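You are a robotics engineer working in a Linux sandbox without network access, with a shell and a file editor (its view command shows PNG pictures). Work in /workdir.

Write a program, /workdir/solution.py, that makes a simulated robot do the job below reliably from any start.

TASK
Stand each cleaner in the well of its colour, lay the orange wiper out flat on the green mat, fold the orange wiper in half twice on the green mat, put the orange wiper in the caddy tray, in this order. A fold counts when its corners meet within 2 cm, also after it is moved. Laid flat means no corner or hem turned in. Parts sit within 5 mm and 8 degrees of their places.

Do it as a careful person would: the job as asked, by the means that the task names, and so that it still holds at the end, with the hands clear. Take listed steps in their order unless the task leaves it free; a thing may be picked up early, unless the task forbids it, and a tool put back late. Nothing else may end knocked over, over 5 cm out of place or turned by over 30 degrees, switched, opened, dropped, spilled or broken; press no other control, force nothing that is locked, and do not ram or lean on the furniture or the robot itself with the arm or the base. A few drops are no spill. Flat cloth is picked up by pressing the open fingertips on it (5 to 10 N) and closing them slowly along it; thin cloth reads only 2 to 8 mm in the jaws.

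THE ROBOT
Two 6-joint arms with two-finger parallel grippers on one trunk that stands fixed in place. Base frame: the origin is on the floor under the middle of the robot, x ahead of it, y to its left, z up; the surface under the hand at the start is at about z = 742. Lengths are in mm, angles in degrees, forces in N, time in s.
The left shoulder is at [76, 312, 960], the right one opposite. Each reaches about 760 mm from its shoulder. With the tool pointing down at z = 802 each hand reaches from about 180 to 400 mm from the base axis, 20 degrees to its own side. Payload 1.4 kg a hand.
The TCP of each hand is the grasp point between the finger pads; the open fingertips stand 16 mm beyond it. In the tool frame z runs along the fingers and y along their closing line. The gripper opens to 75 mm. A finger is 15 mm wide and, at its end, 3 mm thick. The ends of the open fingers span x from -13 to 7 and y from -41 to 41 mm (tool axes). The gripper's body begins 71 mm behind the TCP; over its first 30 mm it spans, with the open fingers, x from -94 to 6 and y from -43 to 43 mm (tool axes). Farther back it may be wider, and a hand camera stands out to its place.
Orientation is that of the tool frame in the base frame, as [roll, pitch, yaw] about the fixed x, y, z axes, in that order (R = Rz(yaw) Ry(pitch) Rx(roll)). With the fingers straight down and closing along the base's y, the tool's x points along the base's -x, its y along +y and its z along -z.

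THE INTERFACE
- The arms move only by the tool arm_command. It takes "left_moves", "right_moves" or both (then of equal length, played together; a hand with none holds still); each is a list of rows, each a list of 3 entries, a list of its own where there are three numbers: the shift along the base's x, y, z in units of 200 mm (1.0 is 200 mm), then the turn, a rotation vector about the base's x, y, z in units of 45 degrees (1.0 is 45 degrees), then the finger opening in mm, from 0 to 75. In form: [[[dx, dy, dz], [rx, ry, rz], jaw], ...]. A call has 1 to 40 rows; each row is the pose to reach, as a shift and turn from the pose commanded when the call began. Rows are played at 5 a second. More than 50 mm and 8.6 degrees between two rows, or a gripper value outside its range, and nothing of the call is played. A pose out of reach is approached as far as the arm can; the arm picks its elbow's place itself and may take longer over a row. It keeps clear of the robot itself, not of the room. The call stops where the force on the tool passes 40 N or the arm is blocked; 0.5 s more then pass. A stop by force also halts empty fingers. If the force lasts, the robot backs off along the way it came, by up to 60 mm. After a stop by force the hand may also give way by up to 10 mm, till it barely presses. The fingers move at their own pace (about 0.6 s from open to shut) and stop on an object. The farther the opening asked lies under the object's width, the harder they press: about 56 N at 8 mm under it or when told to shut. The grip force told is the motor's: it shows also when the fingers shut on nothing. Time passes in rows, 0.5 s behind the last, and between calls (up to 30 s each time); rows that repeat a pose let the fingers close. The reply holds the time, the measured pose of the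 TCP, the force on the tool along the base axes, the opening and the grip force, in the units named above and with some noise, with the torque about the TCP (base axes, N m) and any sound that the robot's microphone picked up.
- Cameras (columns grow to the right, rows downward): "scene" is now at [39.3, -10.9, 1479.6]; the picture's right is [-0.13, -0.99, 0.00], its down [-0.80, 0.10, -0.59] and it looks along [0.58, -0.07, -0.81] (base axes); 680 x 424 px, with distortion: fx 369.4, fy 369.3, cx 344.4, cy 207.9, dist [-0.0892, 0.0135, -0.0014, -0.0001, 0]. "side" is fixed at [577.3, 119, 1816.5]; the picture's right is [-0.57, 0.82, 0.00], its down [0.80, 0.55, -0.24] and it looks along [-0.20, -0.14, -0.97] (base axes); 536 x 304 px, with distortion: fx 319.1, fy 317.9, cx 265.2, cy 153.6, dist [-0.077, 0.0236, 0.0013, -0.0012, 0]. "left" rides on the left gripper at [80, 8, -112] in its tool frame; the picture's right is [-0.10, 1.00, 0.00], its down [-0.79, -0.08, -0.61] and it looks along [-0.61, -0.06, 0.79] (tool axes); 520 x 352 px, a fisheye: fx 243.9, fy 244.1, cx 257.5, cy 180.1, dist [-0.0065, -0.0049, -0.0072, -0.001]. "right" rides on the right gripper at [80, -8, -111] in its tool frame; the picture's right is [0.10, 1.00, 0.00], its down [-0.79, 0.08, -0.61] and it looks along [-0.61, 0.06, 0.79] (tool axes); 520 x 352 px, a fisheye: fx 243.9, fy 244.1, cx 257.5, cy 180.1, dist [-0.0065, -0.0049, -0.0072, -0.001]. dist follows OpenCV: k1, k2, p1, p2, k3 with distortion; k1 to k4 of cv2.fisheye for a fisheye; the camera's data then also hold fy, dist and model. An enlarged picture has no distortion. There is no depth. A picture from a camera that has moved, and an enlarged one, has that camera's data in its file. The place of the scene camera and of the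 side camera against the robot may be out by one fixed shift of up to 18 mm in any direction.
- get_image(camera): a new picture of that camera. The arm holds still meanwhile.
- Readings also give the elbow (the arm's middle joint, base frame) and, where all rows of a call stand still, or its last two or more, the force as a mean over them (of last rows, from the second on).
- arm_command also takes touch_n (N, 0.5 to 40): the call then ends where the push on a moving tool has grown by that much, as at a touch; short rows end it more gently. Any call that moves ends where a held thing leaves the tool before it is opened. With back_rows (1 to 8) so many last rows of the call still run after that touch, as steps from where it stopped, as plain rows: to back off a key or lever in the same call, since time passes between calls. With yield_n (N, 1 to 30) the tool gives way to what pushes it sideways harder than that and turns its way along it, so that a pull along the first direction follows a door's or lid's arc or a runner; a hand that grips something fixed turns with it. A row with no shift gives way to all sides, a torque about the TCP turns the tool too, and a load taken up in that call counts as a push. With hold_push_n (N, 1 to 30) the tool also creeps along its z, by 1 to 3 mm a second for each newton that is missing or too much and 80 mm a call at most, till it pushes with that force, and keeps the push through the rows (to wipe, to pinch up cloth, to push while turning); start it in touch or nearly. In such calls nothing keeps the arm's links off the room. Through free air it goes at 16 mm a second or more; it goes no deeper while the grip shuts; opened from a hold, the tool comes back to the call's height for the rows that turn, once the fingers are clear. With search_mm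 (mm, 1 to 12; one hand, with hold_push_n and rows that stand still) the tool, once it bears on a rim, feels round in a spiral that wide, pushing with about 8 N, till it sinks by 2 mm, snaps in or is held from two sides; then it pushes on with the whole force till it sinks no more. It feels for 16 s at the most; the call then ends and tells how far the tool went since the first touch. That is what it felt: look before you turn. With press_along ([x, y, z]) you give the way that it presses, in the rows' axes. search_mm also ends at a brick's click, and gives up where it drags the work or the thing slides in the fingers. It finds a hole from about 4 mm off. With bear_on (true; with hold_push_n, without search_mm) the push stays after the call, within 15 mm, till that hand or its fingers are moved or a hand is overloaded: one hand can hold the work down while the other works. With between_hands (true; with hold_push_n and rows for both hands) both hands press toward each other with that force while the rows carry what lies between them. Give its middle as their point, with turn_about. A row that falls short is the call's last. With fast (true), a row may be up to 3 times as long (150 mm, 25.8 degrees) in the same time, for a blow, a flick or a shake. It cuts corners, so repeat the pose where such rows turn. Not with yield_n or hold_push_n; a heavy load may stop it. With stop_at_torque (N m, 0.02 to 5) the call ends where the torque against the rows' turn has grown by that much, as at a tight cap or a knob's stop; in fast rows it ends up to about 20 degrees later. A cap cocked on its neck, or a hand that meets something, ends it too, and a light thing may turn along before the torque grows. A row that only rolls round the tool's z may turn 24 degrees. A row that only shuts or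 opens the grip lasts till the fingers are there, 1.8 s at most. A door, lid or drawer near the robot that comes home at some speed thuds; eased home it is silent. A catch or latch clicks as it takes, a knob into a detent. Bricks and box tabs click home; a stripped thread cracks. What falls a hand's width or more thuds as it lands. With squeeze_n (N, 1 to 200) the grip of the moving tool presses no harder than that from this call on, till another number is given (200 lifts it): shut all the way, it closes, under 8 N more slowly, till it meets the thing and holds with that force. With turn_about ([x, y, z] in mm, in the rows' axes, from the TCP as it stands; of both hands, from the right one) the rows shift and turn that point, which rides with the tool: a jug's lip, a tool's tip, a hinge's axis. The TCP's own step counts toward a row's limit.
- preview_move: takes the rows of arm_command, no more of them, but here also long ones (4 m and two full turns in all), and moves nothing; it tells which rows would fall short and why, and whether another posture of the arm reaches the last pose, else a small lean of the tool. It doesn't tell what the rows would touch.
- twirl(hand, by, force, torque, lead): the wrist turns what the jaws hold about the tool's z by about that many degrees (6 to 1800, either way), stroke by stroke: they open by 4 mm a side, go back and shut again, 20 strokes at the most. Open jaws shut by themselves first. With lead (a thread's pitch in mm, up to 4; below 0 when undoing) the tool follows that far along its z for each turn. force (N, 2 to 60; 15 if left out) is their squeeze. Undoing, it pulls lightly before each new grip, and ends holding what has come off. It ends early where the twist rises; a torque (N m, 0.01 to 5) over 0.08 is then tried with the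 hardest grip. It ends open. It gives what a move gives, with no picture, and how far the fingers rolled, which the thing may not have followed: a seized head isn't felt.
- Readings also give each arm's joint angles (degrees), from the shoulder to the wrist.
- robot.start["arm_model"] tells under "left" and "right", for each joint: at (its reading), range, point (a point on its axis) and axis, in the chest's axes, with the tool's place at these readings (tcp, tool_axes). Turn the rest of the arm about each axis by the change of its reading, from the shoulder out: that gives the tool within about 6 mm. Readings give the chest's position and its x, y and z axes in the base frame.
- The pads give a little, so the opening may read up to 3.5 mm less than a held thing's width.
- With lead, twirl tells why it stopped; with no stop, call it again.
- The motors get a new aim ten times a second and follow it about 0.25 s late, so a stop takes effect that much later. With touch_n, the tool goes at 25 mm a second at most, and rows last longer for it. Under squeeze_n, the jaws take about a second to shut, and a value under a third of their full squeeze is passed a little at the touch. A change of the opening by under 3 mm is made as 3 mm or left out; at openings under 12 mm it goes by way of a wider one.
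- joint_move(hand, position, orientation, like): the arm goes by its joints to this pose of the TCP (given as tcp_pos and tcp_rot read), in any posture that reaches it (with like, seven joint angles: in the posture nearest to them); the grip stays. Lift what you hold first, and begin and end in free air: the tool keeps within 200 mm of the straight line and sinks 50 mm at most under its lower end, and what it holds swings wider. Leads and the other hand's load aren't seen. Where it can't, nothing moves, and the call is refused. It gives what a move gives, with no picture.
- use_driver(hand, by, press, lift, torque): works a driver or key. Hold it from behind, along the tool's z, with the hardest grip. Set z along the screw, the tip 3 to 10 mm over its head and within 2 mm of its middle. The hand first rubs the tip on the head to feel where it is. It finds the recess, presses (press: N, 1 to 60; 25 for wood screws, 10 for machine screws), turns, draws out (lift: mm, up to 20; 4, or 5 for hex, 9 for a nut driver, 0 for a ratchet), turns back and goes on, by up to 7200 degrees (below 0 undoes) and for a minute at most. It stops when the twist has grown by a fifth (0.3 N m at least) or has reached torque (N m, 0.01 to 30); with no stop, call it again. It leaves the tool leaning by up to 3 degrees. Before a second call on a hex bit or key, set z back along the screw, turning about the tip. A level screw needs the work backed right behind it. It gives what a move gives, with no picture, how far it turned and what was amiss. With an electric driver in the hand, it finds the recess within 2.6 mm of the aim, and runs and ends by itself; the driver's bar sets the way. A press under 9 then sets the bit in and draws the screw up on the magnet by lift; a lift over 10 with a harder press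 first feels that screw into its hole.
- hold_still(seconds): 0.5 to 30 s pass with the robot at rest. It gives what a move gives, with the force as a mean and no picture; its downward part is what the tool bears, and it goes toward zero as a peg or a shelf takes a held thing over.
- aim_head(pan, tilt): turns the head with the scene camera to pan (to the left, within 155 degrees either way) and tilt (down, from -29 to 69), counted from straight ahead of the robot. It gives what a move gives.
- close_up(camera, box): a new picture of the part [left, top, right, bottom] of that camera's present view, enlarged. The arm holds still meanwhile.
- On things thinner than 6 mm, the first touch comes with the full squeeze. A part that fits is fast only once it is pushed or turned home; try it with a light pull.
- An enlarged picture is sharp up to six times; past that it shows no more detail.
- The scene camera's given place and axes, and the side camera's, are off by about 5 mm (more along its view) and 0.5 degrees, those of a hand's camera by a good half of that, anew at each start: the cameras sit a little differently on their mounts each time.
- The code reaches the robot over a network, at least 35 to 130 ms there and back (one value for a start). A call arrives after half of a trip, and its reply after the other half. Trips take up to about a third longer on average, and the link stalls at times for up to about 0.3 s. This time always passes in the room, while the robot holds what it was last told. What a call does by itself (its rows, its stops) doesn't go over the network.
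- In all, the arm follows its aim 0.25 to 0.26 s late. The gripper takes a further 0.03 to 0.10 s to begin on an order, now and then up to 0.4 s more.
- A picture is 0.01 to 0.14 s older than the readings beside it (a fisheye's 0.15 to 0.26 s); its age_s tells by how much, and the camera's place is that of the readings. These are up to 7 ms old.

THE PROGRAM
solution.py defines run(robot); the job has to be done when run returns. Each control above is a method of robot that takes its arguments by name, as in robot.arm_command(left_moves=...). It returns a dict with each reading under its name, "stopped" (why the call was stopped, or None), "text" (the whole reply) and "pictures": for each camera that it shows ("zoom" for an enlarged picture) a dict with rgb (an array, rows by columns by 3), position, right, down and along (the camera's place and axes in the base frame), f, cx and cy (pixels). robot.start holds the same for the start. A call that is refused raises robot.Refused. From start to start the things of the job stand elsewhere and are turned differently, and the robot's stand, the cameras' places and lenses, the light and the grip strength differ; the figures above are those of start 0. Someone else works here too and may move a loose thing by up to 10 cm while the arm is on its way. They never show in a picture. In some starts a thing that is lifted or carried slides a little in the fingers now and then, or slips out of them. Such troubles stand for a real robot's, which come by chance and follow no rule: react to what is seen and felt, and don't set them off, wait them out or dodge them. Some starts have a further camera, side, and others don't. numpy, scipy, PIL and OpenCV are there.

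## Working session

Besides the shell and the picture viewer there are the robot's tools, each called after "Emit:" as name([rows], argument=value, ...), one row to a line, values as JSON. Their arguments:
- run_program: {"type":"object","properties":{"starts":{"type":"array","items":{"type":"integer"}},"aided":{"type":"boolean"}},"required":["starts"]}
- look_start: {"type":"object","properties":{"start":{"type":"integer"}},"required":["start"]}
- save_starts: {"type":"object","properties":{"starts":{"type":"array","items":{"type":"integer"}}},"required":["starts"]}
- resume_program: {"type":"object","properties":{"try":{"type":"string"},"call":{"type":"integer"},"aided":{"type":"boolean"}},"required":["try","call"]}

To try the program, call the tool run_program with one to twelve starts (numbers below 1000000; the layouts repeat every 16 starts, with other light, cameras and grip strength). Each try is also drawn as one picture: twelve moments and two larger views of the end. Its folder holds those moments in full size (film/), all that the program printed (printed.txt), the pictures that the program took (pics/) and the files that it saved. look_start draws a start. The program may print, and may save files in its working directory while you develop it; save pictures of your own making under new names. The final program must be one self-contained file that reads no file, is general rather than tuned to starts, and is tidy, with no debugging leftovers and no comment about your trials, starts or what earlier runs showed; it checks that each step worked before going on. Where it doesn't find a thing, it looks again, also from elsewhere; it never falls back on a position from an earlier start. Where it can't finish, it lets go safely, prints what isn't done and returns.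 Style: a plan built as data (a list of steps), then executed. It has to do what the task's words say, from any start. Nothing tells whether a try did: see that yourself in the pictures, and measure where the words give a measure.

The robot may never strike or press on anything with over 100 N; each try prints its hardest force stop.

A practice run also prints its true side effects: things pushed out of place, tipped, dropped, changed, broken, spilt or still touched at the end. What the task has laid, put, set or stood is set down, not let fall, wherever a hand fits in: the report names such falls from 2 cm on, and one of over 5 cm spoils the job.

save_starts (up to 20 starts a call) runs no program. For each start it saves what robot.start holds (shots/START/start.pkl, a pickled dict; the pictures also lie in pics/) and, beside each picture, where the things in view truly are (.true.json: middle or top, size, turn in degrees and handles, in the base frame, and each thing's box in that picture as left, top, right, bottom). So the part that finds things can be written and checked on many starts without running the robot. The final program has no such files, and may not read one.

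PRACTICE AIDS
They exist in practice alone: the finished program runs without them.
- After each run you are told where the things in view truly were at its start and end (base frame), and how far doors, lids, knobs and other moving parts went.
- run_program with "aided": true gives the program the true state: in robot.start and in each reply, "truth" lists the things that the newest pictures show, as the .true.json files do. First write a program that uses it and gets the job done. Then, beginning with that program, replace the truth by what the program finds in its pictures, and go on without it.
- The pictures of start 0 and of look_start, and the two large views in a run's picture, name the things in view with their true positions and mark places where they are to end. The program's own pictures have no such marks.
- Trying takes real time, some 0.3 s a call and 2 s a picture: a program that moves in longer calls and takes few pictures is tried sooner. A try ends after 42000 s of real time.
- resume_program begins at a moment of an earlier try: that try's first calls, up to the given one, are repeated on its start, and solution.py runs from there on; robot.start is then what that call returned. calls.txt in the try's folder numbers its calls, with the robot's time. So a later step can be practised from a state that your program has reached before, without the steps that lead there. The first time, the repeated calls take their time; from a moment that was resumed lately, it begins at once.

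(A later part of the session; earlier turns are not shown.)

```bash
cd /workdir; cat src/70_spread.py src/80_fold.py
```

```text
class Spreader(Wiper):
    """Opening the crumpled wiper and laying it out flat."""

    def __init__(self, bench):
        super().__init__(bench)
        self.last_held, self.mishaps = [], 0

    def target(self):
        """The place on the mat for the flat wiper, where both hands can work on it."""
        y = self.bench.mat[1]
        return vec(391, np.clip(-130, y - 25, y + 8))

    def drag(self, shape):
        """Lift the wiper by one end and draw it across the mat, so that a corner trails behind."""
        rig, (_, y) = self.rig, self.bench.mat
        free = (np.min([length(shape.points - place) for place in self.last_held], axis=0) if self.last_held
                else length(shape.points - shape.middle) - 0.5 * np.maximum(shape.points[:, 0] - shape.middle[0], 0))
        k = np.argmax(free + 0.3 * np.clip(shape.bend, 0, 90) - 2 * np.maximum(215 - shape.points[:, 0], 0)
                      - 2 * np.maximum(shape.points[:, 1] - y - 170, 0))
        hold = Hold(shape[k] + (45 if shape.turning(5)[k] > 50 else 22) * shape.inward(k), heading(shape.inward(k)) - 90, 60)
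        if not self.pinch(self.stances({"right": hold})):
            self.last_held = [hold.spot]
            raise Trouble("the fingers have missed the wiper")
        leftwards = shape.middle[1] < y - 110
        path = ((-320, 420), (-210, 370), (160, 40), (172, 18)) if leftwards else ((170, 410), (60, 360), (-305, 40), (-320, 18))
        rot = tool(azimuth_of(rig.pose("right")), 0)
        self.lead([{"right": Pose(tip, rot)} for tip in
                   [at_height(rig.tip("right"), 950)] + [vec(365, y + left, MAT_Z + up) for left, up in path[:1]]], 36)
        self.lead([{"right": Pose(vec(365, y + left, MAT_Z + up), rot)} for left, up in path[1:]], 36)
        self.last_held = [rig.tip("right")[:2]]
        self.let_go(["right"])

    @staticmethod
    def hold_at(shape, k, end, way):
        """How to take, at point k, the stretch of the outline that runs from there one way to another point."""
        square, play = heading(shape[end] - shape[k]) + 90 * way, 10 if shape.share > 0.62 else 25
        k += way * (ALONG(shape) // 2 if shape.bend[k] > 40 else 12 if shape.bend[k] < -10 else 0)
        inward = square + np.clip(wrap(heading(shape[k + 16 * way] - shape[k]) + 90 * way - square), -play, play)
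        return Hold(shape[k] + 14 * toward(inward), inward - 90, play, 52, sweep=1, roll=3)

    def hems(self, shape):
        """Stretches of the outline that may be one hem, as worth, first point, last point and way; the best first."""
        def freedom(k):
            return min([240] + [length(shape[k] - place) for place in self.last_held])

        found = []
        for (k, flaw), way in itertools.product(shape.corners(), (1, -1)):
            end, worth = shape.straight_from(k, way)
            skew = abs(wrap(heading(shape[end] - shape[k]) - 90, 180))
            found.append((0.3 * worth + 0.22 * freedom(k) + 0.12 * freedom(end) - flaw - 0.15 * skew, k, end, way))
        if shape.share > 0.62:
            ends = shape.ends(0)
            sides = shape[np.roll(ends, -1)] - shape[ends]
            for k, end, side, opposite in zip(ends, np.roll(ends, -1), sides, np.roll(sides, 2, axis=0)):
                found.append((length(side - opposite) / 2 - 0.2 * abs(wrap(heading(side) + 90))
                              + 0.5 * min(max(freedom(k), freedom(end)), 180), k, end, 1))
        return sorted(found, reverse=True)

    def pair(self, shape):
        """Stances at both ends of a hem that the hands can get at squarely, or None."""
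        best = 45, None
        for worth, k, end, way in self.hems(shape):
            holds = dict(zip(HANDS, sorted([self.hold_at(shape, k, end, way), self.hold_at(shape, end, k, -way)],
                                           key=lambda hold: -hold.spot @ toward(115))))
            if worth > best[0] and length(holds["left"].spot - holds["right"].spot) > 95:
                with contextlib.suppress(Trouble):
                    stances = self.stances(holds)
                    worth -= sum(0.6 * max(abs(wrap(azimuth_of(stances[hand].pose) - hold.azimuth, 180)) - hold.play, 0)
                                 for hand, hold in holds.items())
                    if worth > best[0]:
                        best = worth, stances
        if best[1]: LOG('PAIR', best[0]); MARK([tip_of(s.pose)[:2] for s in best[1].values()])  #dev
        return best[1]

    def stretch(self):
        """Draw the hands apart till the cloth between them is taut; tell how far apart they are then."""
        rig = self.rig
        for rows in (8, 20, 20):
            before = rig.tip("right")
            rig.stand({"right": [0] * rows}, hold_push_n=3, press_along=unit(at_height(before - rig.tip("left"), 0)).tolist())
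            gap = length(rig.tip("right") - rig.tip("left"))
            LOG('stretch', length(rig.tip("right") - before), 'gap', gap)  #dev
            if not self.holds():
                raise Trouble("the wiper has slipped out of the fingers")
            if length(rig.tip("right") - before) < 2.2 * rows or gap > 380:
                break
        return gap

    def lay(self, stances):
        """Take the wiper up with both hands, let it hang open and draw it onto the mat, away from the robot."""
        rig, target = self.rig, self.target()
        if not self.pinch(stances):
            raise Trouble("the fingers have missed the wiper")
        span = rig.tip("left") - rig.tip("right")
        azimuths = {hand: azimuth_of(rig.pose(hand)) + wrap(90 - heading(span)) for hand in HANDS}
        square = {"left": -88, "right": 88 if azimuths["right"] > -10 else -88}

        def leg(x, height, tilt=0, over=0.7):
            """A hand that gripped askew has to be askew the other way when the wiper has turned over."""
            y = target[1] + max(100 - gap / 2, 0)
            skews = {hand: over * np.clip(wrap(azimuths[hand] - 90, 180), -30, 30) for hand in HANDS}
            return {hand: Pose(vec(x, y + SIDE[hand] * gap / 2, MAT_Z + height),
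                               turn([0, tilt, 0]) @ tool(square[hand] - skews[hand], 0)) for hand in HANDS}

        def drop():
            return np.hypot(258, max(240 - gap, 0))

        gap = length(span) - 3
        self.lead([{hand: Pose(at_height(rig.tip(hand), MAT_Z + 120), tool(azimuth_of(rig.pose(hand)), 0)) for hand in HANDS},
                   leg(330, drop() + 40, over=0)], 36)
        if gap < WIPER_SIZE - 2 * ALONG() - 16:
            gap = self.stretch() - 5
        JAWS(self, 'hang')  #dev
        end = target[0] + 108
        self.lead([leg(205, drop() + 15, over=0)], 25)
        rig.wait(0.8)
        JAWS(self, 'near')  #dev
        self.lead([leg(250, drop() - 12, over=0), leg(end - 14, 45, 10), leg(end, 14, 5)], 26)
        JAWS(self, 'low')  #dev
        self.last_held = [rig.tip(hand)[:2] for hand in HANDS]
        rig.stand(dict.fromkeys(HANDS, [12, 24]))
        JAWS(self, 'open')  #dev
        self.lead([leg(end + 46, 10, -8), leg(end + 46, 50, -8)], 10)
        self.bench.park(*HANDS)

    def is_flat(self):
        shape = self.outline()
        corners = shape.quad(0)
        hems = np.roll(corners, -1, axis=0) - corners
        LOG('sides', length(hems), 'cuts', length(shape.nearest(corners) - corners))  #dev
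        return (shape.share > 0.94 and length(shape.middle - self.target()) < 55 and abs(heading(hems[0] - hems[2])) < 15
                and length(hems).min() > WIPER_SIZE - 13 and length(shape.nearest(corners) - corners).max() < 14)

    def spread(self):
        """Make one move that brings the wiper nearer to lying flat."""
        shape = self.outline()
        stances = self.last_held and self.mishaps < 2 and self.pair(shape)
        TAG('lay' if stances else 'drag')  #dev
        self.mishaps += 1
        if stances:
            self.lay(stances)
        else:
            self.drag(shape)
        self.mishaps = 0


def sight_hems(picture, spot, along):
    """How far along from a spot the wiper begins, and how much farther the dark edge of an upper layer runs."""
    depths, found = np.arange(-20, 45, 0.25), []
    for aside in np.arange(-16, 17, 4):
        grid = spot + at_height(depths[:, None] * along + (aside + np.linspace(-2, 2, 9))[:, None, None] * leftward(along), 0)
        red, green, _ = sample(picture.rgb, picture.pixels(grid)).mean(axis=0).T
        edge = min(np.argmax(largest(red > 1.15 * green)), len(depths) - 9)
        shade = (1 - green[edge + 4:] / np.maximum(ndimage.grey_closing(green[edge + 4:], 16, mode="nearest"), 1))
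        found.append((depths[edge], 1 + 0.25 * np.argmax(shade) if shade.max() > 0.1 else 0))
    return np.median(found, axis=0)


class Folder(Spreader):
    """Folding the flat wiper and putting it in the tray.

    For each fold the hands lift the wiper along the line of the fold, so that its halves hang side by side, and
    draw it down onto the mat."""

    FIRST, SECOND = 72.0, 30.0  # the headings from the open ends to the crease, after each fold

    def lay_double(self, crease, way, run, drop, tilts, aside=0.0):
        """Lift the ridge that the hands hold, and lay it at crease with its flaps trailing behind it along way."""
        rig = self.rig
        level = {hand: Pose(rig.tip(hand), rig.pose(hand).rot) for hand in HANDS}
        middle = (level["left"].pos + level["right"].pos) / 2
        swivel = wrap(heading(way) + 90 - heading(level["left"].pos - middle))

        def leg(place, height, share=1.0, tilt=0.0):
            spin = turn(share * swivel * UP)
            return {hand: Pose(at_height(place + (spin @ (pos - middle))[:2], MAT_Z + height),
                               turn(vec(tilt * leftward(way), 0)) @ spin @ rot) for hand, (pos, rot) in level.items()}

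        self.lead([leg(middle[:2], height, 0) for height in (70, 160)], 22)
        self.lead([leg(middle[:2] + share * (crease - run * way - middle[:2]), 160, share, share * tilts[0])
                   for share in (0.25, 0.5, 0.75, 1)] + [leg(crease - run * way, drop + 8, 1, tilts[0])], 24)
        PEEK(self, 'hang', 'right')  #dev
        if not self.holds():
            raise Trouble("the wiper has slipped out of the fingers")
        self.lead([leg(crease - back * run * way, height, 1, np.interp(back, (0.2, 0.75), tilts[::-1]))
                   for back, height in ((0.85, drop - 12), (0.6, drop - 45), (0.25, 27), (0, 17))], 22)
        PEEK(self, 'laid', 'right')  #dev
        if aside:
            crease = crease + aside * leftward(way)
            self.lead([leg(crease, 17, 1, tilts[1])], 16)
            PEEK(self, 'aside', 'right')  #dev
        self.last_held = [rig.tip("left")[:2], crease]
        rig.stand(dict.fromkeys(HANDS, [15, 30]))
        self.lead([leg(crease + 25 * way, 60, 1, tilts[1])], 25)
        self.bench.park(*HANDS)

    @staticmethod
    def hold_within(edge, inward):
        return Hold(edge + 8 * inward, heading(inward), 3, opening=52, lean=30, period=360)

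    def first_crease(self):
        """The place on the mat for the first crease, where the left hand can best get at it beside the caddy."""
        def skew(place):
            stance = self.stance("left", self.hold_within(place, -toward(self.FIRST)))
            return abs(wrap(azimuth_of(stance.pose) - self.FIRST - 180)) if stance else 90

        y = self.bench.mat[1]
        places = np.array(list(itertools.product((407, 415, 423), np.clip((-66, -90, -112), y, y + 134))))
        return min(places, key=lambda place: sum(map(skew, place + 9 * toward(vec(45, 135, 225, 315)))))

    def fold_once(self):
        crease = self.first_crease()
        corners = self.outline().quad(0)
        right, left = corners[:2].mean(axis=0), corners[2:].mean(axis=0)
        along = unit(left - right)
        FLAPS(self, right, along)  #dev
        if not self.pinch(self.stances({hand: Hold(spot, heading(-along), 3, opening=52, period=360)
                                        for hand, spot in (("right", right + 10 * along), ("left", left - 10 * along))})):
            raise Trouble("the fingers have missed the wiper")
        self.lay_double(crease, toward(self.FIRST), 205, 131, (20, 35))

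    def bare_strip(self, hem, along):
        """Where the outer hem lies, as the right hand sees it while it presses, and how wide a strip of it is bare."""
        picture = self.rig.look_at("right", at_height(hem + 10 * along + 40 * toward(np.arange(4) * 90), MAT_Z))
        height = placed(self.rig.pose("right"), gripper_points(0))[:, 2].min()
        edge, strip = sight_hems(picture, vec(hem, height), along)
        LOG('strip', edge, strip, height); SHOT(picture, 'strip', extra=dict(spot=vec(hem, height), along=along, edges=[edge, edge + strip]), marks=[vec(hem + d * along, height) for d in (edge, edge + strip)])  #dev
        return hem + edge * along, strip

    def fold_again(self):
        """Fingers that rub on the upper layer leave the lower one behind, so a strip of that is bared for them."""
        rig, shape = self.rig, self.outline()
        corners = shape.quad(self.FIRST)
        hem, crease = shape.nearest(np.array([corners[[0, 3]].mean(axis=0), corners[1:3].mean(axis=0)]))
        along = unit(crease - hem)
        FLAPS(self, hem, along)  #dev
        self.hover(self.stances({"right": Hold(hem + 30 * along, heading(along), 10, opening=70, period=360)}))
        self.press(["right"], 4, 6)
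        for _ in range(5):
            hem, strip = self.bare_strip(hem, along)
            if strip > 8.5:
                break
            self.rub({"right": (12.5 - strip) * along})
        else:
            raise Trouble("the lower hem does not come to light")
        self.raise_hands(["right"], 15)
        stances = self.stances({"right": self.hold_within(hem, along), "left": self.hold_within(crease, -along)})
        self.hover(stances)
        for _ in range(3):
            self.press(["right"], 4, 6)
            miss = (self.bare_strip(hem, along)[0] - rig.tip("right")[:2]) @ along + 10
            LOG('miss', miss)  #dev
            if abs(miss) < 2:
                break
            self.raise_hands(["right"], 9)
            rig.nudge("right", shifted(rig.pose("right"), vec(np.clip(miss, -6, 6) * along, 0)))
        held = self.nip(stances)
        PEEK(self, 'pinched', 'right')  #dev
        if not held:
            raise Trouble("the fingers have missed the wiper")
        y = self.bench.mat[1]
        self.lay_double(vec(430, np.clip(-105, y - 100, y + 68)), toward(self.SECOND), 205, 112, (0, 25), 60)

    def slide_flap(self, spot, way, distance):
        """Push the upper flap toward the crease, or draw it away from it."""
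        rig = self.rig
        self.hover(self.stances({"right": Hold(spot, heading(way), 10, opening=70, period=360)}))
        self.press(["right"], 4, 6)
        start = rig.tip("right")
        for _ in range(3):
            missing = distance - (rig.tip("right") - start)[:2] @ way
            if missing * np.sign(distance) > 2:
                self.rub({"right": (missing + 2 * np.sign(distance)) * way})
        LOG('slid', distance, rig.tip("right") - start)  #dev
        self.raise_hands(["right"])

    def stow(self):
        """Take the folded wiper by its crease and draw it over the rim into the tray."""
        rig, shape = self.rig, self.outline()
        corners = shape.quad(self.SECOND)
        crease, way = shape.nearest(corners[1:3].mean(axis=0)), leftward(unit(corners[1] - corners[2]))
        hold = Hold(crease - 8 * way, heading(way) - 90, 5, opening=48, sweep=-1, lean=10, period=360, roll=3)
        if not self.pinch(self.stances({"left": hold}), 17):
            raise Trouble("the fingers have missed the crease")
        PEEK(self, 'taken', 'left')  #dev
        (tray, yaw), rot = self.bench.tray, rig.pose("left").rot
        swivel, across = wrap(yaw + 90 - heading(way)), toward(yaw + 90)
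        start = tray + min((shape.middle - tray) @ across + 110, -150) * across
        legs = [(between(Pose(rig.tip("left")[:2], rot), Pose(start, turn(swivel * UP) @ rot), share), 28) for share in (0.5, 1)]
        legs += [(Pose(tray + left * across, legs[1][0].rot), height) for left, height in ((-125, 45), (-35, 48), (25, 30), (54, 16))]
        for (place, rot), height in legs:
            self.lead([{"left": Pose(at_height(place, MAT_Z + height), rot)}], 16)
            PEEK(self, 'tow', 'left')  #dev
        rig.stand({"left": [14, 26]})
        self.raise_hands(["left"], 50)
        self.bench.park("left")
```

```bash
cd /workdir; cat src/10_geometry.py src/20_rig.py
```

```text
"""Stand four cleaners in their wells, then spread, fold and stow a wiper.

Lengths are in mm and angles in degrees. Places are given in a frame that is
the robot's base frame as the scene camera sees it, levelled on the green mat.
"""
import contextlib
import functools
import itertools
from collections import namedtuple

import cv2
import numpy as np
from scipy import ndimage, optimize
from scipy.spatial import KDTree
from scipy.spatial.transform import Rotation

HANDS = ("left", "right")
OTHER = {"left": "right", "right": "left"}
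SIDE = {"left": 1.0, "right": -1.0}
UP = np.array([0.0, 0.0, 1.0])

MAT_Z, MAT_SIZE = 742.0, 381.0
TABLE_Z = 740.0
WIPER_SIZE = 296.0
FINGERTIP = np.array([0.0, 0.0, 14.0])

Pose = namedtuple("Pose", "pos rot")


class Trouble(Exception):
    """A step did not work out."""


# ---------------------------------------------------------------- geometry

def vec(*parts):
    return np.hstack(parts).astype(float)


def length(v):
    return np.linalg.norm(v, axis=-1)


def unit(v):
    return v / np.maximum(length(v), 1e-9)[..., None]


def heading(v):
    return np.degrees(np.arctan2(v[..., 1], v[..., 0]))


def toward(angle):
    angle = np.radians(angle)
    return np.stack([np.cos(angle), np.sin(angle)], axis=-1)


def leftward(v):
    return np.stack([-v[..., 1], v[..., 0]], axis=-1)


def wrap(angle, period=360.0):
    return (angle + period / 2) % period - period / 2


def at_height(xy, z):
    xy = np.asarray(xy, float)[..., :2]
    return np.concatenate([xy, np.broadcast_to(z, xy.shape[:-1])[..., None]], axis=-1)


def turn(rotvec):
    shape = np.shape(rotvec)[:-1] + (3, 3)
    return Rotation.from_rotvec(np.reshape(rotvec, (-1, 3)), degrees=True).as_matrix().reshape(shape)


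def turn_between(start, end):
    return Rotation.from_matrix(end @ start.T).as_rotvec(degrees=True)


def tool(azimuth, lean):
    """Tool axes with a level closing line and the fingers leaning toward azimuth."""
    angles = np.stack(np.broadcast_arrays(azimuth, np.negative(lean)), axis=-1)
    return Rotation.from_euler("ZY", angles, degrees=True).as_matrix() * [-1.0, 1.0, -1.0]


def azimuth_of(pose):
    return heading(-leftward(pose.rot[:2, 1]))


def tip_pose(point, rot):
    """The pose that puts the fingertips at a point."""
    return Pose(point - rot @ FINGERTIP, rot)


def tip_of(pose):
    return pose.pos + pose.rot @ FINGERTIP


def stacked(poses):
    return Pose(*map(np.array, zip(*poses)))


def shifted(pose, shift):
    return Pose(pose.pos + shift, pose.rot)


def between(start, end, share):
    return Pose(start.pos + share * (end.pos - start.pos),
                turn(share * turn_between(start.rot, end.rot)) @ start.rot)


# --------------------------------------------------------- arm and gripper

class Arm:
    """The joints of one arm, and how far the hand truly lies from its readings."""

    LIMITS = np.array([[-110.0, -60, 26, -88, -70, -118], [110, 118, 170, 88, 70, 118]])
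    WRIST, MOTOR = vec(44.0, 0.0, 166.3), 42.0  # from the wrist to the TCP; the radius of the wrist's motor
    SAG = vec(0, 0.065, 0.1, 0.25, 0.7, 0)  # degrees for each N m that a joint bears
    # The errors are: six joint zeros, shift and tilt of the base, turn and shift of the camera.
    USUAL_ERRORS = vec(0, -0.6, 0.3, np.zeros(6), 0.1, -0.7, np.zeros(6))
    ERROR_SPREAD = vec(0.5, 0.5, 0.5, 1.3, 1.5, 3, 5, 5, 5, 0.2, 0.3, 0.3, 0.3, 0.3, 2.8, 2.8, 2.8)

    def __init__(self, hand):
        self.base = vec(60, 300 * SIDE[hand], 960)
        self.errors = self.USUAL_ERRORS

    def bearing(self, point):
        return heading(point[..., :2] - self.base[:2])

    def angles(self, pose):
        """Joint angles, from the base to the wrist, for one pose or an array of them."""
        upper_arm, forearm = 264.0, np.hypot(245.0, 60.0)
        wrist = pose.pos - pose.rot @ self.WRIST - self.base
        swing = heading(wrist)
        hand = turn(-np.multiply.outer(swing, UP)) @ pose.rot * [-1, 1, -1]
        pitch = np.arctan2(hand[..., 0, 2], hand[..., 2, 2])
        out = length(wrist[..., :2]) - 20.0 + 74.0 * np.sin(pitch)
        rise = wrist[..., 2] + 74.0 * np.cos(pitch)
        bend = np.arccos(np.clip((out ** 2 + rise ** 2 - upper_arm ** 2 - forearm ** 2)
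                                 / (2 * upper_arm * forearm), -1, 1))
        shoulder = np.arctan2(out, rise) - np.arctan2(forearm * np.sin(bend), upper_arm + forearm * np.cos(bend))
        elbow = bend + np.arctan2(60.0, 245.0)
        return np.degrees(np.stack([np.radians(swing), shoulder, elbow, pitch + np.pi - shoulder - elbow,
                                    -np.arcsin(np.clip(hand[..., 1, 2], -1, 1)),
                                    np.arctan2(hand[..., 1, 0], hand[..., 1, 1])], axis=-1))

    def links(self, angles):
        """Axis and place of each joint, and the pose of the tool."""
        axes, places, place, rot = [], [], self.base, np.eye(3)
        chain = ((2, (20, 0, 0)), (1, (0, 0, 264)), (1, (-60, 0, 245)),
                 (1, (0, 0, -74)), (0, (0, 0, 0)), (2, (-44, 0, -166.3)))
        for angle, (axis, link) in zip(angles - [0, 0, 0, 180, 0, 0], chain):
            axes.append(rot[:, axis])
            places.append(place)
            rot = rot @ turn(angle * np.eye(3)[axis])
            place = place + rot @ link
        return np.array(axes), np.array(places), Pose(place, rot * [-1, 1, -1])

    def slack(self, angles):
        """How far the joints stand from their readings."""
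        axes, places, pose = self.links(angles)
        centres = np.vstack([(places[1:4] + places[2:5]) / 2,
                             places[4] + [[0, 0, 30], [15, 0, 90]] @ pose.rot.T])
        moments = np.cross(centres - places[:, None], -0.00981 * UP) * vec(1.2, 1.0, 0.4, 0.4, 0.7)[:, None]
        return self.errors[:6] + self.SAG * np.triu(np.einsum("jmk,jk->jm", moments, axes), -1).sum(axis=1)

    def true(self, read):
        angles, tilt = self.angles(read), turn(vec(self.errors[9:11], 0))
        pose = self.links(angles + self.slack(angles))[2]
        return Pose(self.base + self.errors[6:9] + tilt @ (pose.pos - self.base), tilt @ pose.rot)

    def true_angles(self, pose):
        tilt = turn(vec(self.errors[9:11], 0))
        return self.angles(Pose(self.base + (pose.pos - self.base - self.errors[6:9]) @ tilt, tilt.T @ pose.rot))

    def told(self, pose):
        """What the arm has to read for the hand to be truly at this pose."""
        angles = self.true_angles(pose)
        return self.links(angles - self.slack(angles))[2]

    def room(self, pose):
        """Degrees left to the nearest joint limit; below 0 if out of reach."""
        angles = self.true_angles(pose) - self.errors[:6]
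        return np.minimum(angles - self.LIMITS[0], self.LIMITS[1] - angles).min(axis=-1)

    def motor(self, pose):
        """The middle of the motor that stands out from the wrist, for one pose or an array of them."""
        wrist = pose.pos - pose.rot @ self.WRIST
        return wrist + 70 * unit(np.cross(pose.rot[..., 2], at_height(leftward(wrist[..., :2] - self.base[:2]), 0)))

    def limbs(self, pose):
        """The upper arm, the forearm and the wrist, as obstacles to the other hand."""
        joints, motor = self.links(self.true_angles(pose))[1], self.motor(pose)
        return [Link(joints[1], joints[2], 60.0), Link(joints[2], joints[3], 55.0),
                Link(joints[3], motor, self.MOTOR), Link(joints[4], motor, self.MOTOR)]

    def clearance(self, pose, points, obstacles):
        """The least distance from points of the tool, and from the wrist's motor, to the obstacles."""
        motor = self.motor(pose)
        return np.min([clearance(pose, points, obstacles)]
                      + [thing.distance(motor) - self.MOTOR for thing in obstacles if not isinstance(thing, Wall)], axis=0)

    def camera(self, read, mount):
        """The true pose of a camera that is said to sit at mount in the tool frame."""
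        pose = self.true(read)
        return Pose(pose.pos + pose.rot @ (mount.pos + self.errors[14:]),
                    pose.rot @ turn(self.errors[11:14]) @ mount.rot)

    def swing_to(self, start, end, draw):
        """Poses on the way that turns all joints evenly, with the hand drawn in on the way by draw."""
        first, last = self.angles(start), self.angles(end)
        poses = []
        for share in np.linspace(0, 1, 21)[1:-1]:
            pose = self.links(first + (last - first) * share)[2]
            poses.append(shifted(pose, vec(-draw * np.sin(np.pi * share) * toward(self.bearing(pose.pos)), 0)))
        return poses + [end]


def gripper_points(opening):
    """Points on the surface of the hand, in the tool frame."""
    points = []
    for z, back, thick in ((15, -8, 3), (5, -13, 4), (-5, -21, 7), (-16, -30, 10), (-28, -41, 15),
                           (-39, -55, 22), (-48, -72, 29), (-55, -95, 31), (-70, -95, 31)):
        for x in np.linspace(back, 7, 2 + int(-back / 14)):
            points += [(x, side * (opening / 2 + out), z)
                       for side in (-1, 1) for out in np.linspace(0, thick, 2 + thick // 16)]
    points += itertools.product(np.linspace(-94, 6, 8), np.linspace(-46, 46, 7), (-64, -88))
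    for z in (-105, -125, -145, -170, -200, -240):
        points += [(*(vec(-44, 0) + 32 * toward(angle)), z) for angle in range(0, 360, 30)]
    points += [(x, 0, -118) for x in range(0, 70, 14)]
    points += itertools.product((62, 85, 108), (-28, -9, 9, 28), (-96, -119, -142))
    return np.array(points, float)


class Post(namedtuple("Post", "centre radius top")):
    """An upright cylinder that stands on the table."""

    def distance(self, points):
        flat = np.sqrt((points[..., 0] - self.centre[0]) ** 2 + (points[..., 1] - self.centre[1]) ** 2)
        return outside(flat - self.radius, points[..., 2] - self.top)


class Block(namedtuple("Block", "centre yaw half bottom top")):
    """An upright box."""

    def distance(self, points):
        (cos, sin), x, y = toward(self.yaw), points[..., 0] - self.centre[0], points[..., 1] - self.centre[1]
        flat = outside(abs(x * cos + y * sin) - self.half[0], abs(y * cos - x * sin) - self.half[1])
        return outside(flat, np.maximum(points[..., 2] - self.top, self.bottom - points[..., 2]))


class Wall(namedtuple("Wall", "point normal")):
    """An upright plane; the free side is the one that the normal points to."""

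    def distance(self, points):
        return (points[..., :2] - self.point) @ self.normal


class Link(namedtuple("Link", "start end radius")):
    """A rod with round ends."""

    def distance(self, points):
        along = self.end - self.start
        share = np.clip((points - self.start) @ along / (along @ along), 0, 1)
        return length(points - self.start - share[..., None] * along) - self.radius


class Cloud(KDTree):
    """A thing that is known by points on its surface."""

    def distance(self, points):
        return self.query(points, distance_upper_bound=90)[0].clip(max=90) - 8


def walls_between(tips):
    """For each hand, a wall half way to the other hand's fingertips, if that hand is at work too."""
    return {hand: [Wall((tip + tips[OTHER[hand]])[:2] / 2, unit((tip - tips[OTHER[hand]])[:2]))]
            if len(tips) > 1 else [] for hand, tip in tips.items()}


def outside(a, b):
    return np.sqrt(np.maximum(a, 0) ** 2 + np.maximum(b, 0) ** 2) + np.minimum(np.maximum(a, b), 0)


def placed(pose, points):
    """Where points of the tool are, for one pose or an array of them."""
    return points @ np.swapaxes(pose.rot, -1, -2) + pose.pos[..., None, :]


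def clearance(pose, points, obstacles):
    """The least distance from points of the tool to the obstacles, for one pose or an array of them."""
    cloud = placed(pose, points)
    return np.min([thing.distance(cloud).min(axis=-1) for thing in obstacles], axis=0)


ROBOT_BODY = {"shelf": Block(vec(0, 0), 0.0, (173.0, 410.0), 800.0, 868.0),
              "left shoulder": Post(vec(60, 300), 76.0, 1030.0), "right shoulder": Post(vec(60, -300), 76.0, 1030.0)}
TABLE = Block(vec(0, 0), 0.0, (2000.0, 2000.0), 0.0, MAT_Z)


# ------------------------------------------------------- cameras and motion

class Picture:
    """A picture together with the place and lens of its camera."""

    def __init__(self, data):
        self.rgb = data["rgb"]
        self.pos = np.array(data["position"], float)
        axes = np.array([data["right"], data["down"], data["along"]], float).T
        self.rot = Rotation.from_matrix(axes).as_matrix()
        self.lens = np.array([[data["f"], 0, data["cx"]], [0, data.get("fy", data["f"]), data["cy"]], [0, 0, 1.0]])
        self.dist = np.array(data["dist"], float) if "dist" in data else np.zeros(5)
        self.fisheye = data.get("model") == "fisheye"
        self.size = vec(self.rgb.shape[1], self.rgb.shape[0])

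    def pixels(self, points):
        x, y, z = np.moveaxis((np.asarray(points, float) - self.pos) @ self.rot, -1, 0)
        if self.fisheye:
            off = np.maximum(np.hypot(x, y), 1e-9)
            angle = np.minimum(np.arctan2(off, z), 1.3)
            scale = angle * np.polyval(vec(self.dist[::-1], 1), angle ** 2) / off
            x, y = x * scale, y * scale
        else:
            k1, k2, p1, p2, k3 = self.dist
            x, y = x / np.maximum(z, 1e-3), y / np.maximum(z, 1e-3)
            r2 = x * x + y * y
            scale = np.polyval([k3, k2, k1, 1], np.minimum(r2, 2.5))
            x, y = (x * scale + 2 * p1 * x * y + p2 * (r2 + 2 * x * x),
                    y * scale + 2 * p2 * x * y + p1 * (r2 + 2 * y * y))
        return np.stack([x, y], axis=-1) * self.lens.diagonal()[:2] + self.lens[:2, 2]

    def rays(self, pixels):
        pixels = np.asarray(pixels, float)
        flat = pixels.reshape(-1, 1, 2)
        if not len(flat):
            return np.zeros((0, 3))
        if self.fisheye:
            plane = cv2.fisheye.undistortPoints(flat, self.lens, self.dist)
        else:
            plane = cv2.undistortPointsIter(flat, self.lens, self.dist, None, None, (3, 20, 1e-6))
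        return unit(at_height(plane.reshape(pixels.shape), 1.0)) @ self.rot.T

    def places(self, pixels, z):
        """Where the rays through these pixels come down to height z."""
        return strike(self.pos, self.rays(pixels), z)

    def inside(self, pixels, margin=0):
        return np.all((pixels >= margin) & (pixels <= self.size - 1 - margin), axis=-1)


def strike(origin, rays, z):
    return origin[:2] + rays[..., :2] * ((z - origin[2]) / np.minimum(rays[..., 2], -1e-3))[..., None]


def sample(image, pixels):
    """Interpolated values of an image at any array of pixel places."""
    if image.ndim == 3:
        return np.stack([sample(image[..., k], pixels) for k in range(image.shape[2])], axis=-1)
    return ndimage.map_coordinates(image, [pixels[..., 1], pixels[..., 0]], np.float32, order=1, mode="nearest")


class Rig:
    """The robot, with the corrections found for its arms and its scene camera."""

    def __init__(self, robot):
        self.robot = robot
        self.state = dict(robot.start)
        self.arms = {hand: Arm(hand) for hand in HANDS}
        self.jaw = {hand: min(75.0, self.width(hand)) for hand in HANDS}
        self.scene_error = Pose(np.zeros(3), np.eye(3))
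        self.lenses = dict(robot.start["pictures"])
        self.mounts = {hand: self.mount(hand, Picture(self.lenses[hand])) for hand in HANDS}

    def call(self, control, **arguments):
        try:
            reply = getattr(self.robot, control)(**arguments)
        except self.robot.Refused as refusal:
            raise Trouble(f"{control} was refused: {refusal}") from None
        self.state.update(reply)
        return reply

    def reading(self, hand):
        return Pose(vec(self.state[hand + "_tcp_pos"]),
                    Rotation.from_euler("xyz", self.state[hand + "_tcp_rot"], degrees=True).as_matrix())

    def pose(self, hand):
        return self.arms[hand].true(self.reading(hand))

    def tip(self, hand):
        return tip_of(self.pose(hand))

    def width(self, hand):
        return self.state[hand + "_width"]

    def mount(self, hand, picture):
        read = self.reading(hand)
        return Pose((picture.pos - read.pos) @ read.rot, read.rot.T @ picture.rot)

    def placed(self, camera, data):
        picture = Picture(data)
        if camera == "scene":
            picture.pos, picture.rot = picture.pos + self.scene_error.pos, self.scene_error.rot @ picture.rot
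        else:
            picture.pos, picture.rot = self.arms[camera].camera(self.reading(camera), self.mount(camera, picture))
        return picture

    def look(self, camera):
        self.lenses[camera] = self.call("get_image", camera=camera)["pictures"][camera]
        return self.placed(camera, self.lenses[camera])

    def view(self, camera):
        """The geometry of a camera's whole view as it is now, without a new picture."""
        picture = self.placed(camera, self.lenses[camera])
        if camera != "scene":
            picture.pos, picture.rot = self.arms[camera].camera(self.reading(camera), self.mounts[camera])
        return picture

    def look_at(self, camera, points):
        """An enlarged picture that takes in these points."""
        view = self.view(camera)
        pixels = np.clip(view.pixels(points).reshape(-1, 2), 0, view.size)
        middle = (pixels.min(axis=0) + pixels.max(axis=0)) / 2
        half = np.minimum(np.maximum(np.ptp(pixels, axis=0) / 2 + 2, view.size / 12), view.size / 2)
        middle = np.clip(middle, half, view.size - half)
        box = [int(edge) for edge in vec(middle - half, middle + half)]
        return self.placed(camera, self.call("close_up", camera=camera, box=box)["pictures"]["zoom"])

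    def wait(self, seconds):
        self.call("hold_still", seconds=seconds)

    def play(self, tracks, jaws=None, **options):
        """Play one reading a row for each hand in tracks; tell why the motion stopped, if it did."""
        count = len(next(iter(tracks.values())))
        openings = {hand: np.broadcast_to((jaws or {}).get(hand, self.jaw[hand]), count) for hand in tracks}
        origins, done = {hand: self.reading(hand) for hand in tracks}, 0
        while done < count:
            rows = {hand: np.array([[(pose.pos - origins[hand].pos) / 200, turn_between(origins[hand].rot, pose.rot) / 45]
                                    for pose in track[done:done + 40]]) for hand, track in tracks.items()}
            # A call holds 40 rows at most, and its turn is kept well under half a circle.
            take = min(np.argmax(np.append(length(part[:, 1]) > 2.2, True)) for part in rows.values())
            stopped = self.call("arm_command", **options, **{
                hand + "_moves": [row.tolist() + [float(jaw)] for row, jaw in zip(part[:take], openings[hand][done:])]
                for hand, part in rows.items()})["stopped"]
            done += take
            origins = {hand: track[done - 1] for hand, track in tracks.items()}
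            self.jaw.update({hand: float(openings[hand][done - 1]) for hand in tracks})
            if stopped:
                return stopped
            for hand, goal in origins.items():
                if "hold_push_n" not in options and length(self.reading(hand).pos - goal.pos) > 38:
                    return f"the {hand} hand fell short"
        return None

    def try_move(self, routes, step=44.0, jaws=None, **options):
        """Lead the hands through their waypoints together, at up to step mm a row; tell why they stopped early."""
        routes = {hand: [self.reading(hand)] + [self.arms[hand].told(pose) for pose in
                                                (route if isinstance(route, list) else [route])]
                  for hand, route in routes.items()}
        legs = np.max([[max(length(b.pos - a.pos) / step, length(turn_between(a.rot, b.rot)) / 7.4, 1e-3)
                        for a, b in zip(route, route[1:])] for route in routes.values()], axis=0)
        ends = np.cumsum(vec(0, legs))
        pace = np.ones(int(np.ceil(ends[-1])) + (1 if ends[-1] > 2 else 0))
        pace[[0, -1]] = 0.5 if ends[-1] > 2 else 1.0
        marks = np.interp(np.cumsum(pace) / pace.sum() * ends[-1], ends, np.arange(len(ends)))
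        leg = np.minimum(marks.astype(int), len(legs) - 1)
        tracks = {hand: [between(route[k], route[k + 1], mark - k) for k, mark in zip(leg, marks)]
                  for hand, route in routes.items()}
        return self.play(tracks, jaws, **options)

    def move(self, routes, step=44.0, jaws=None, **options):
        stopped = self.try_move(routes, step, jaws, **options)
        if stopped:
            raise Trouble(f"a move ended early: {stopped}")

    def nudge(self, hand, pose):
        """Make a short move and let the hand come to rest."""
        start, goal = self.reading(hand), self.arms[hand].told(pose)
        count = 1 + int(max(length(goal.pos - start.pos) / 8, length(turn_between(start.rot, goal.rot)) / 4))
        stopped = self.play({hand: [between(start, goal, (k + 1) / count) for k in range(count)] + [goal]})
        if stopped:
            raise Trouble(f"a move ended early: {stopped}")

    def settle(self, poses, within=1.5):
        """Correct the hands till they rest at these poses."""
        for _ in range(4):
            if max(length(tip_of(pose) - self.tip(hand)) for hand, pose in poses.items()) < within:
                return
            self.move(poses, step=15)

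    def stand(self, jaws, **options):
        """Play rows that stand still; jaws holds each hand's openings, one a row."""
        return self.play({hand: [self.reading(hand)] * len(row) for hand, row in jaws.items()}, jaws, **options)
```

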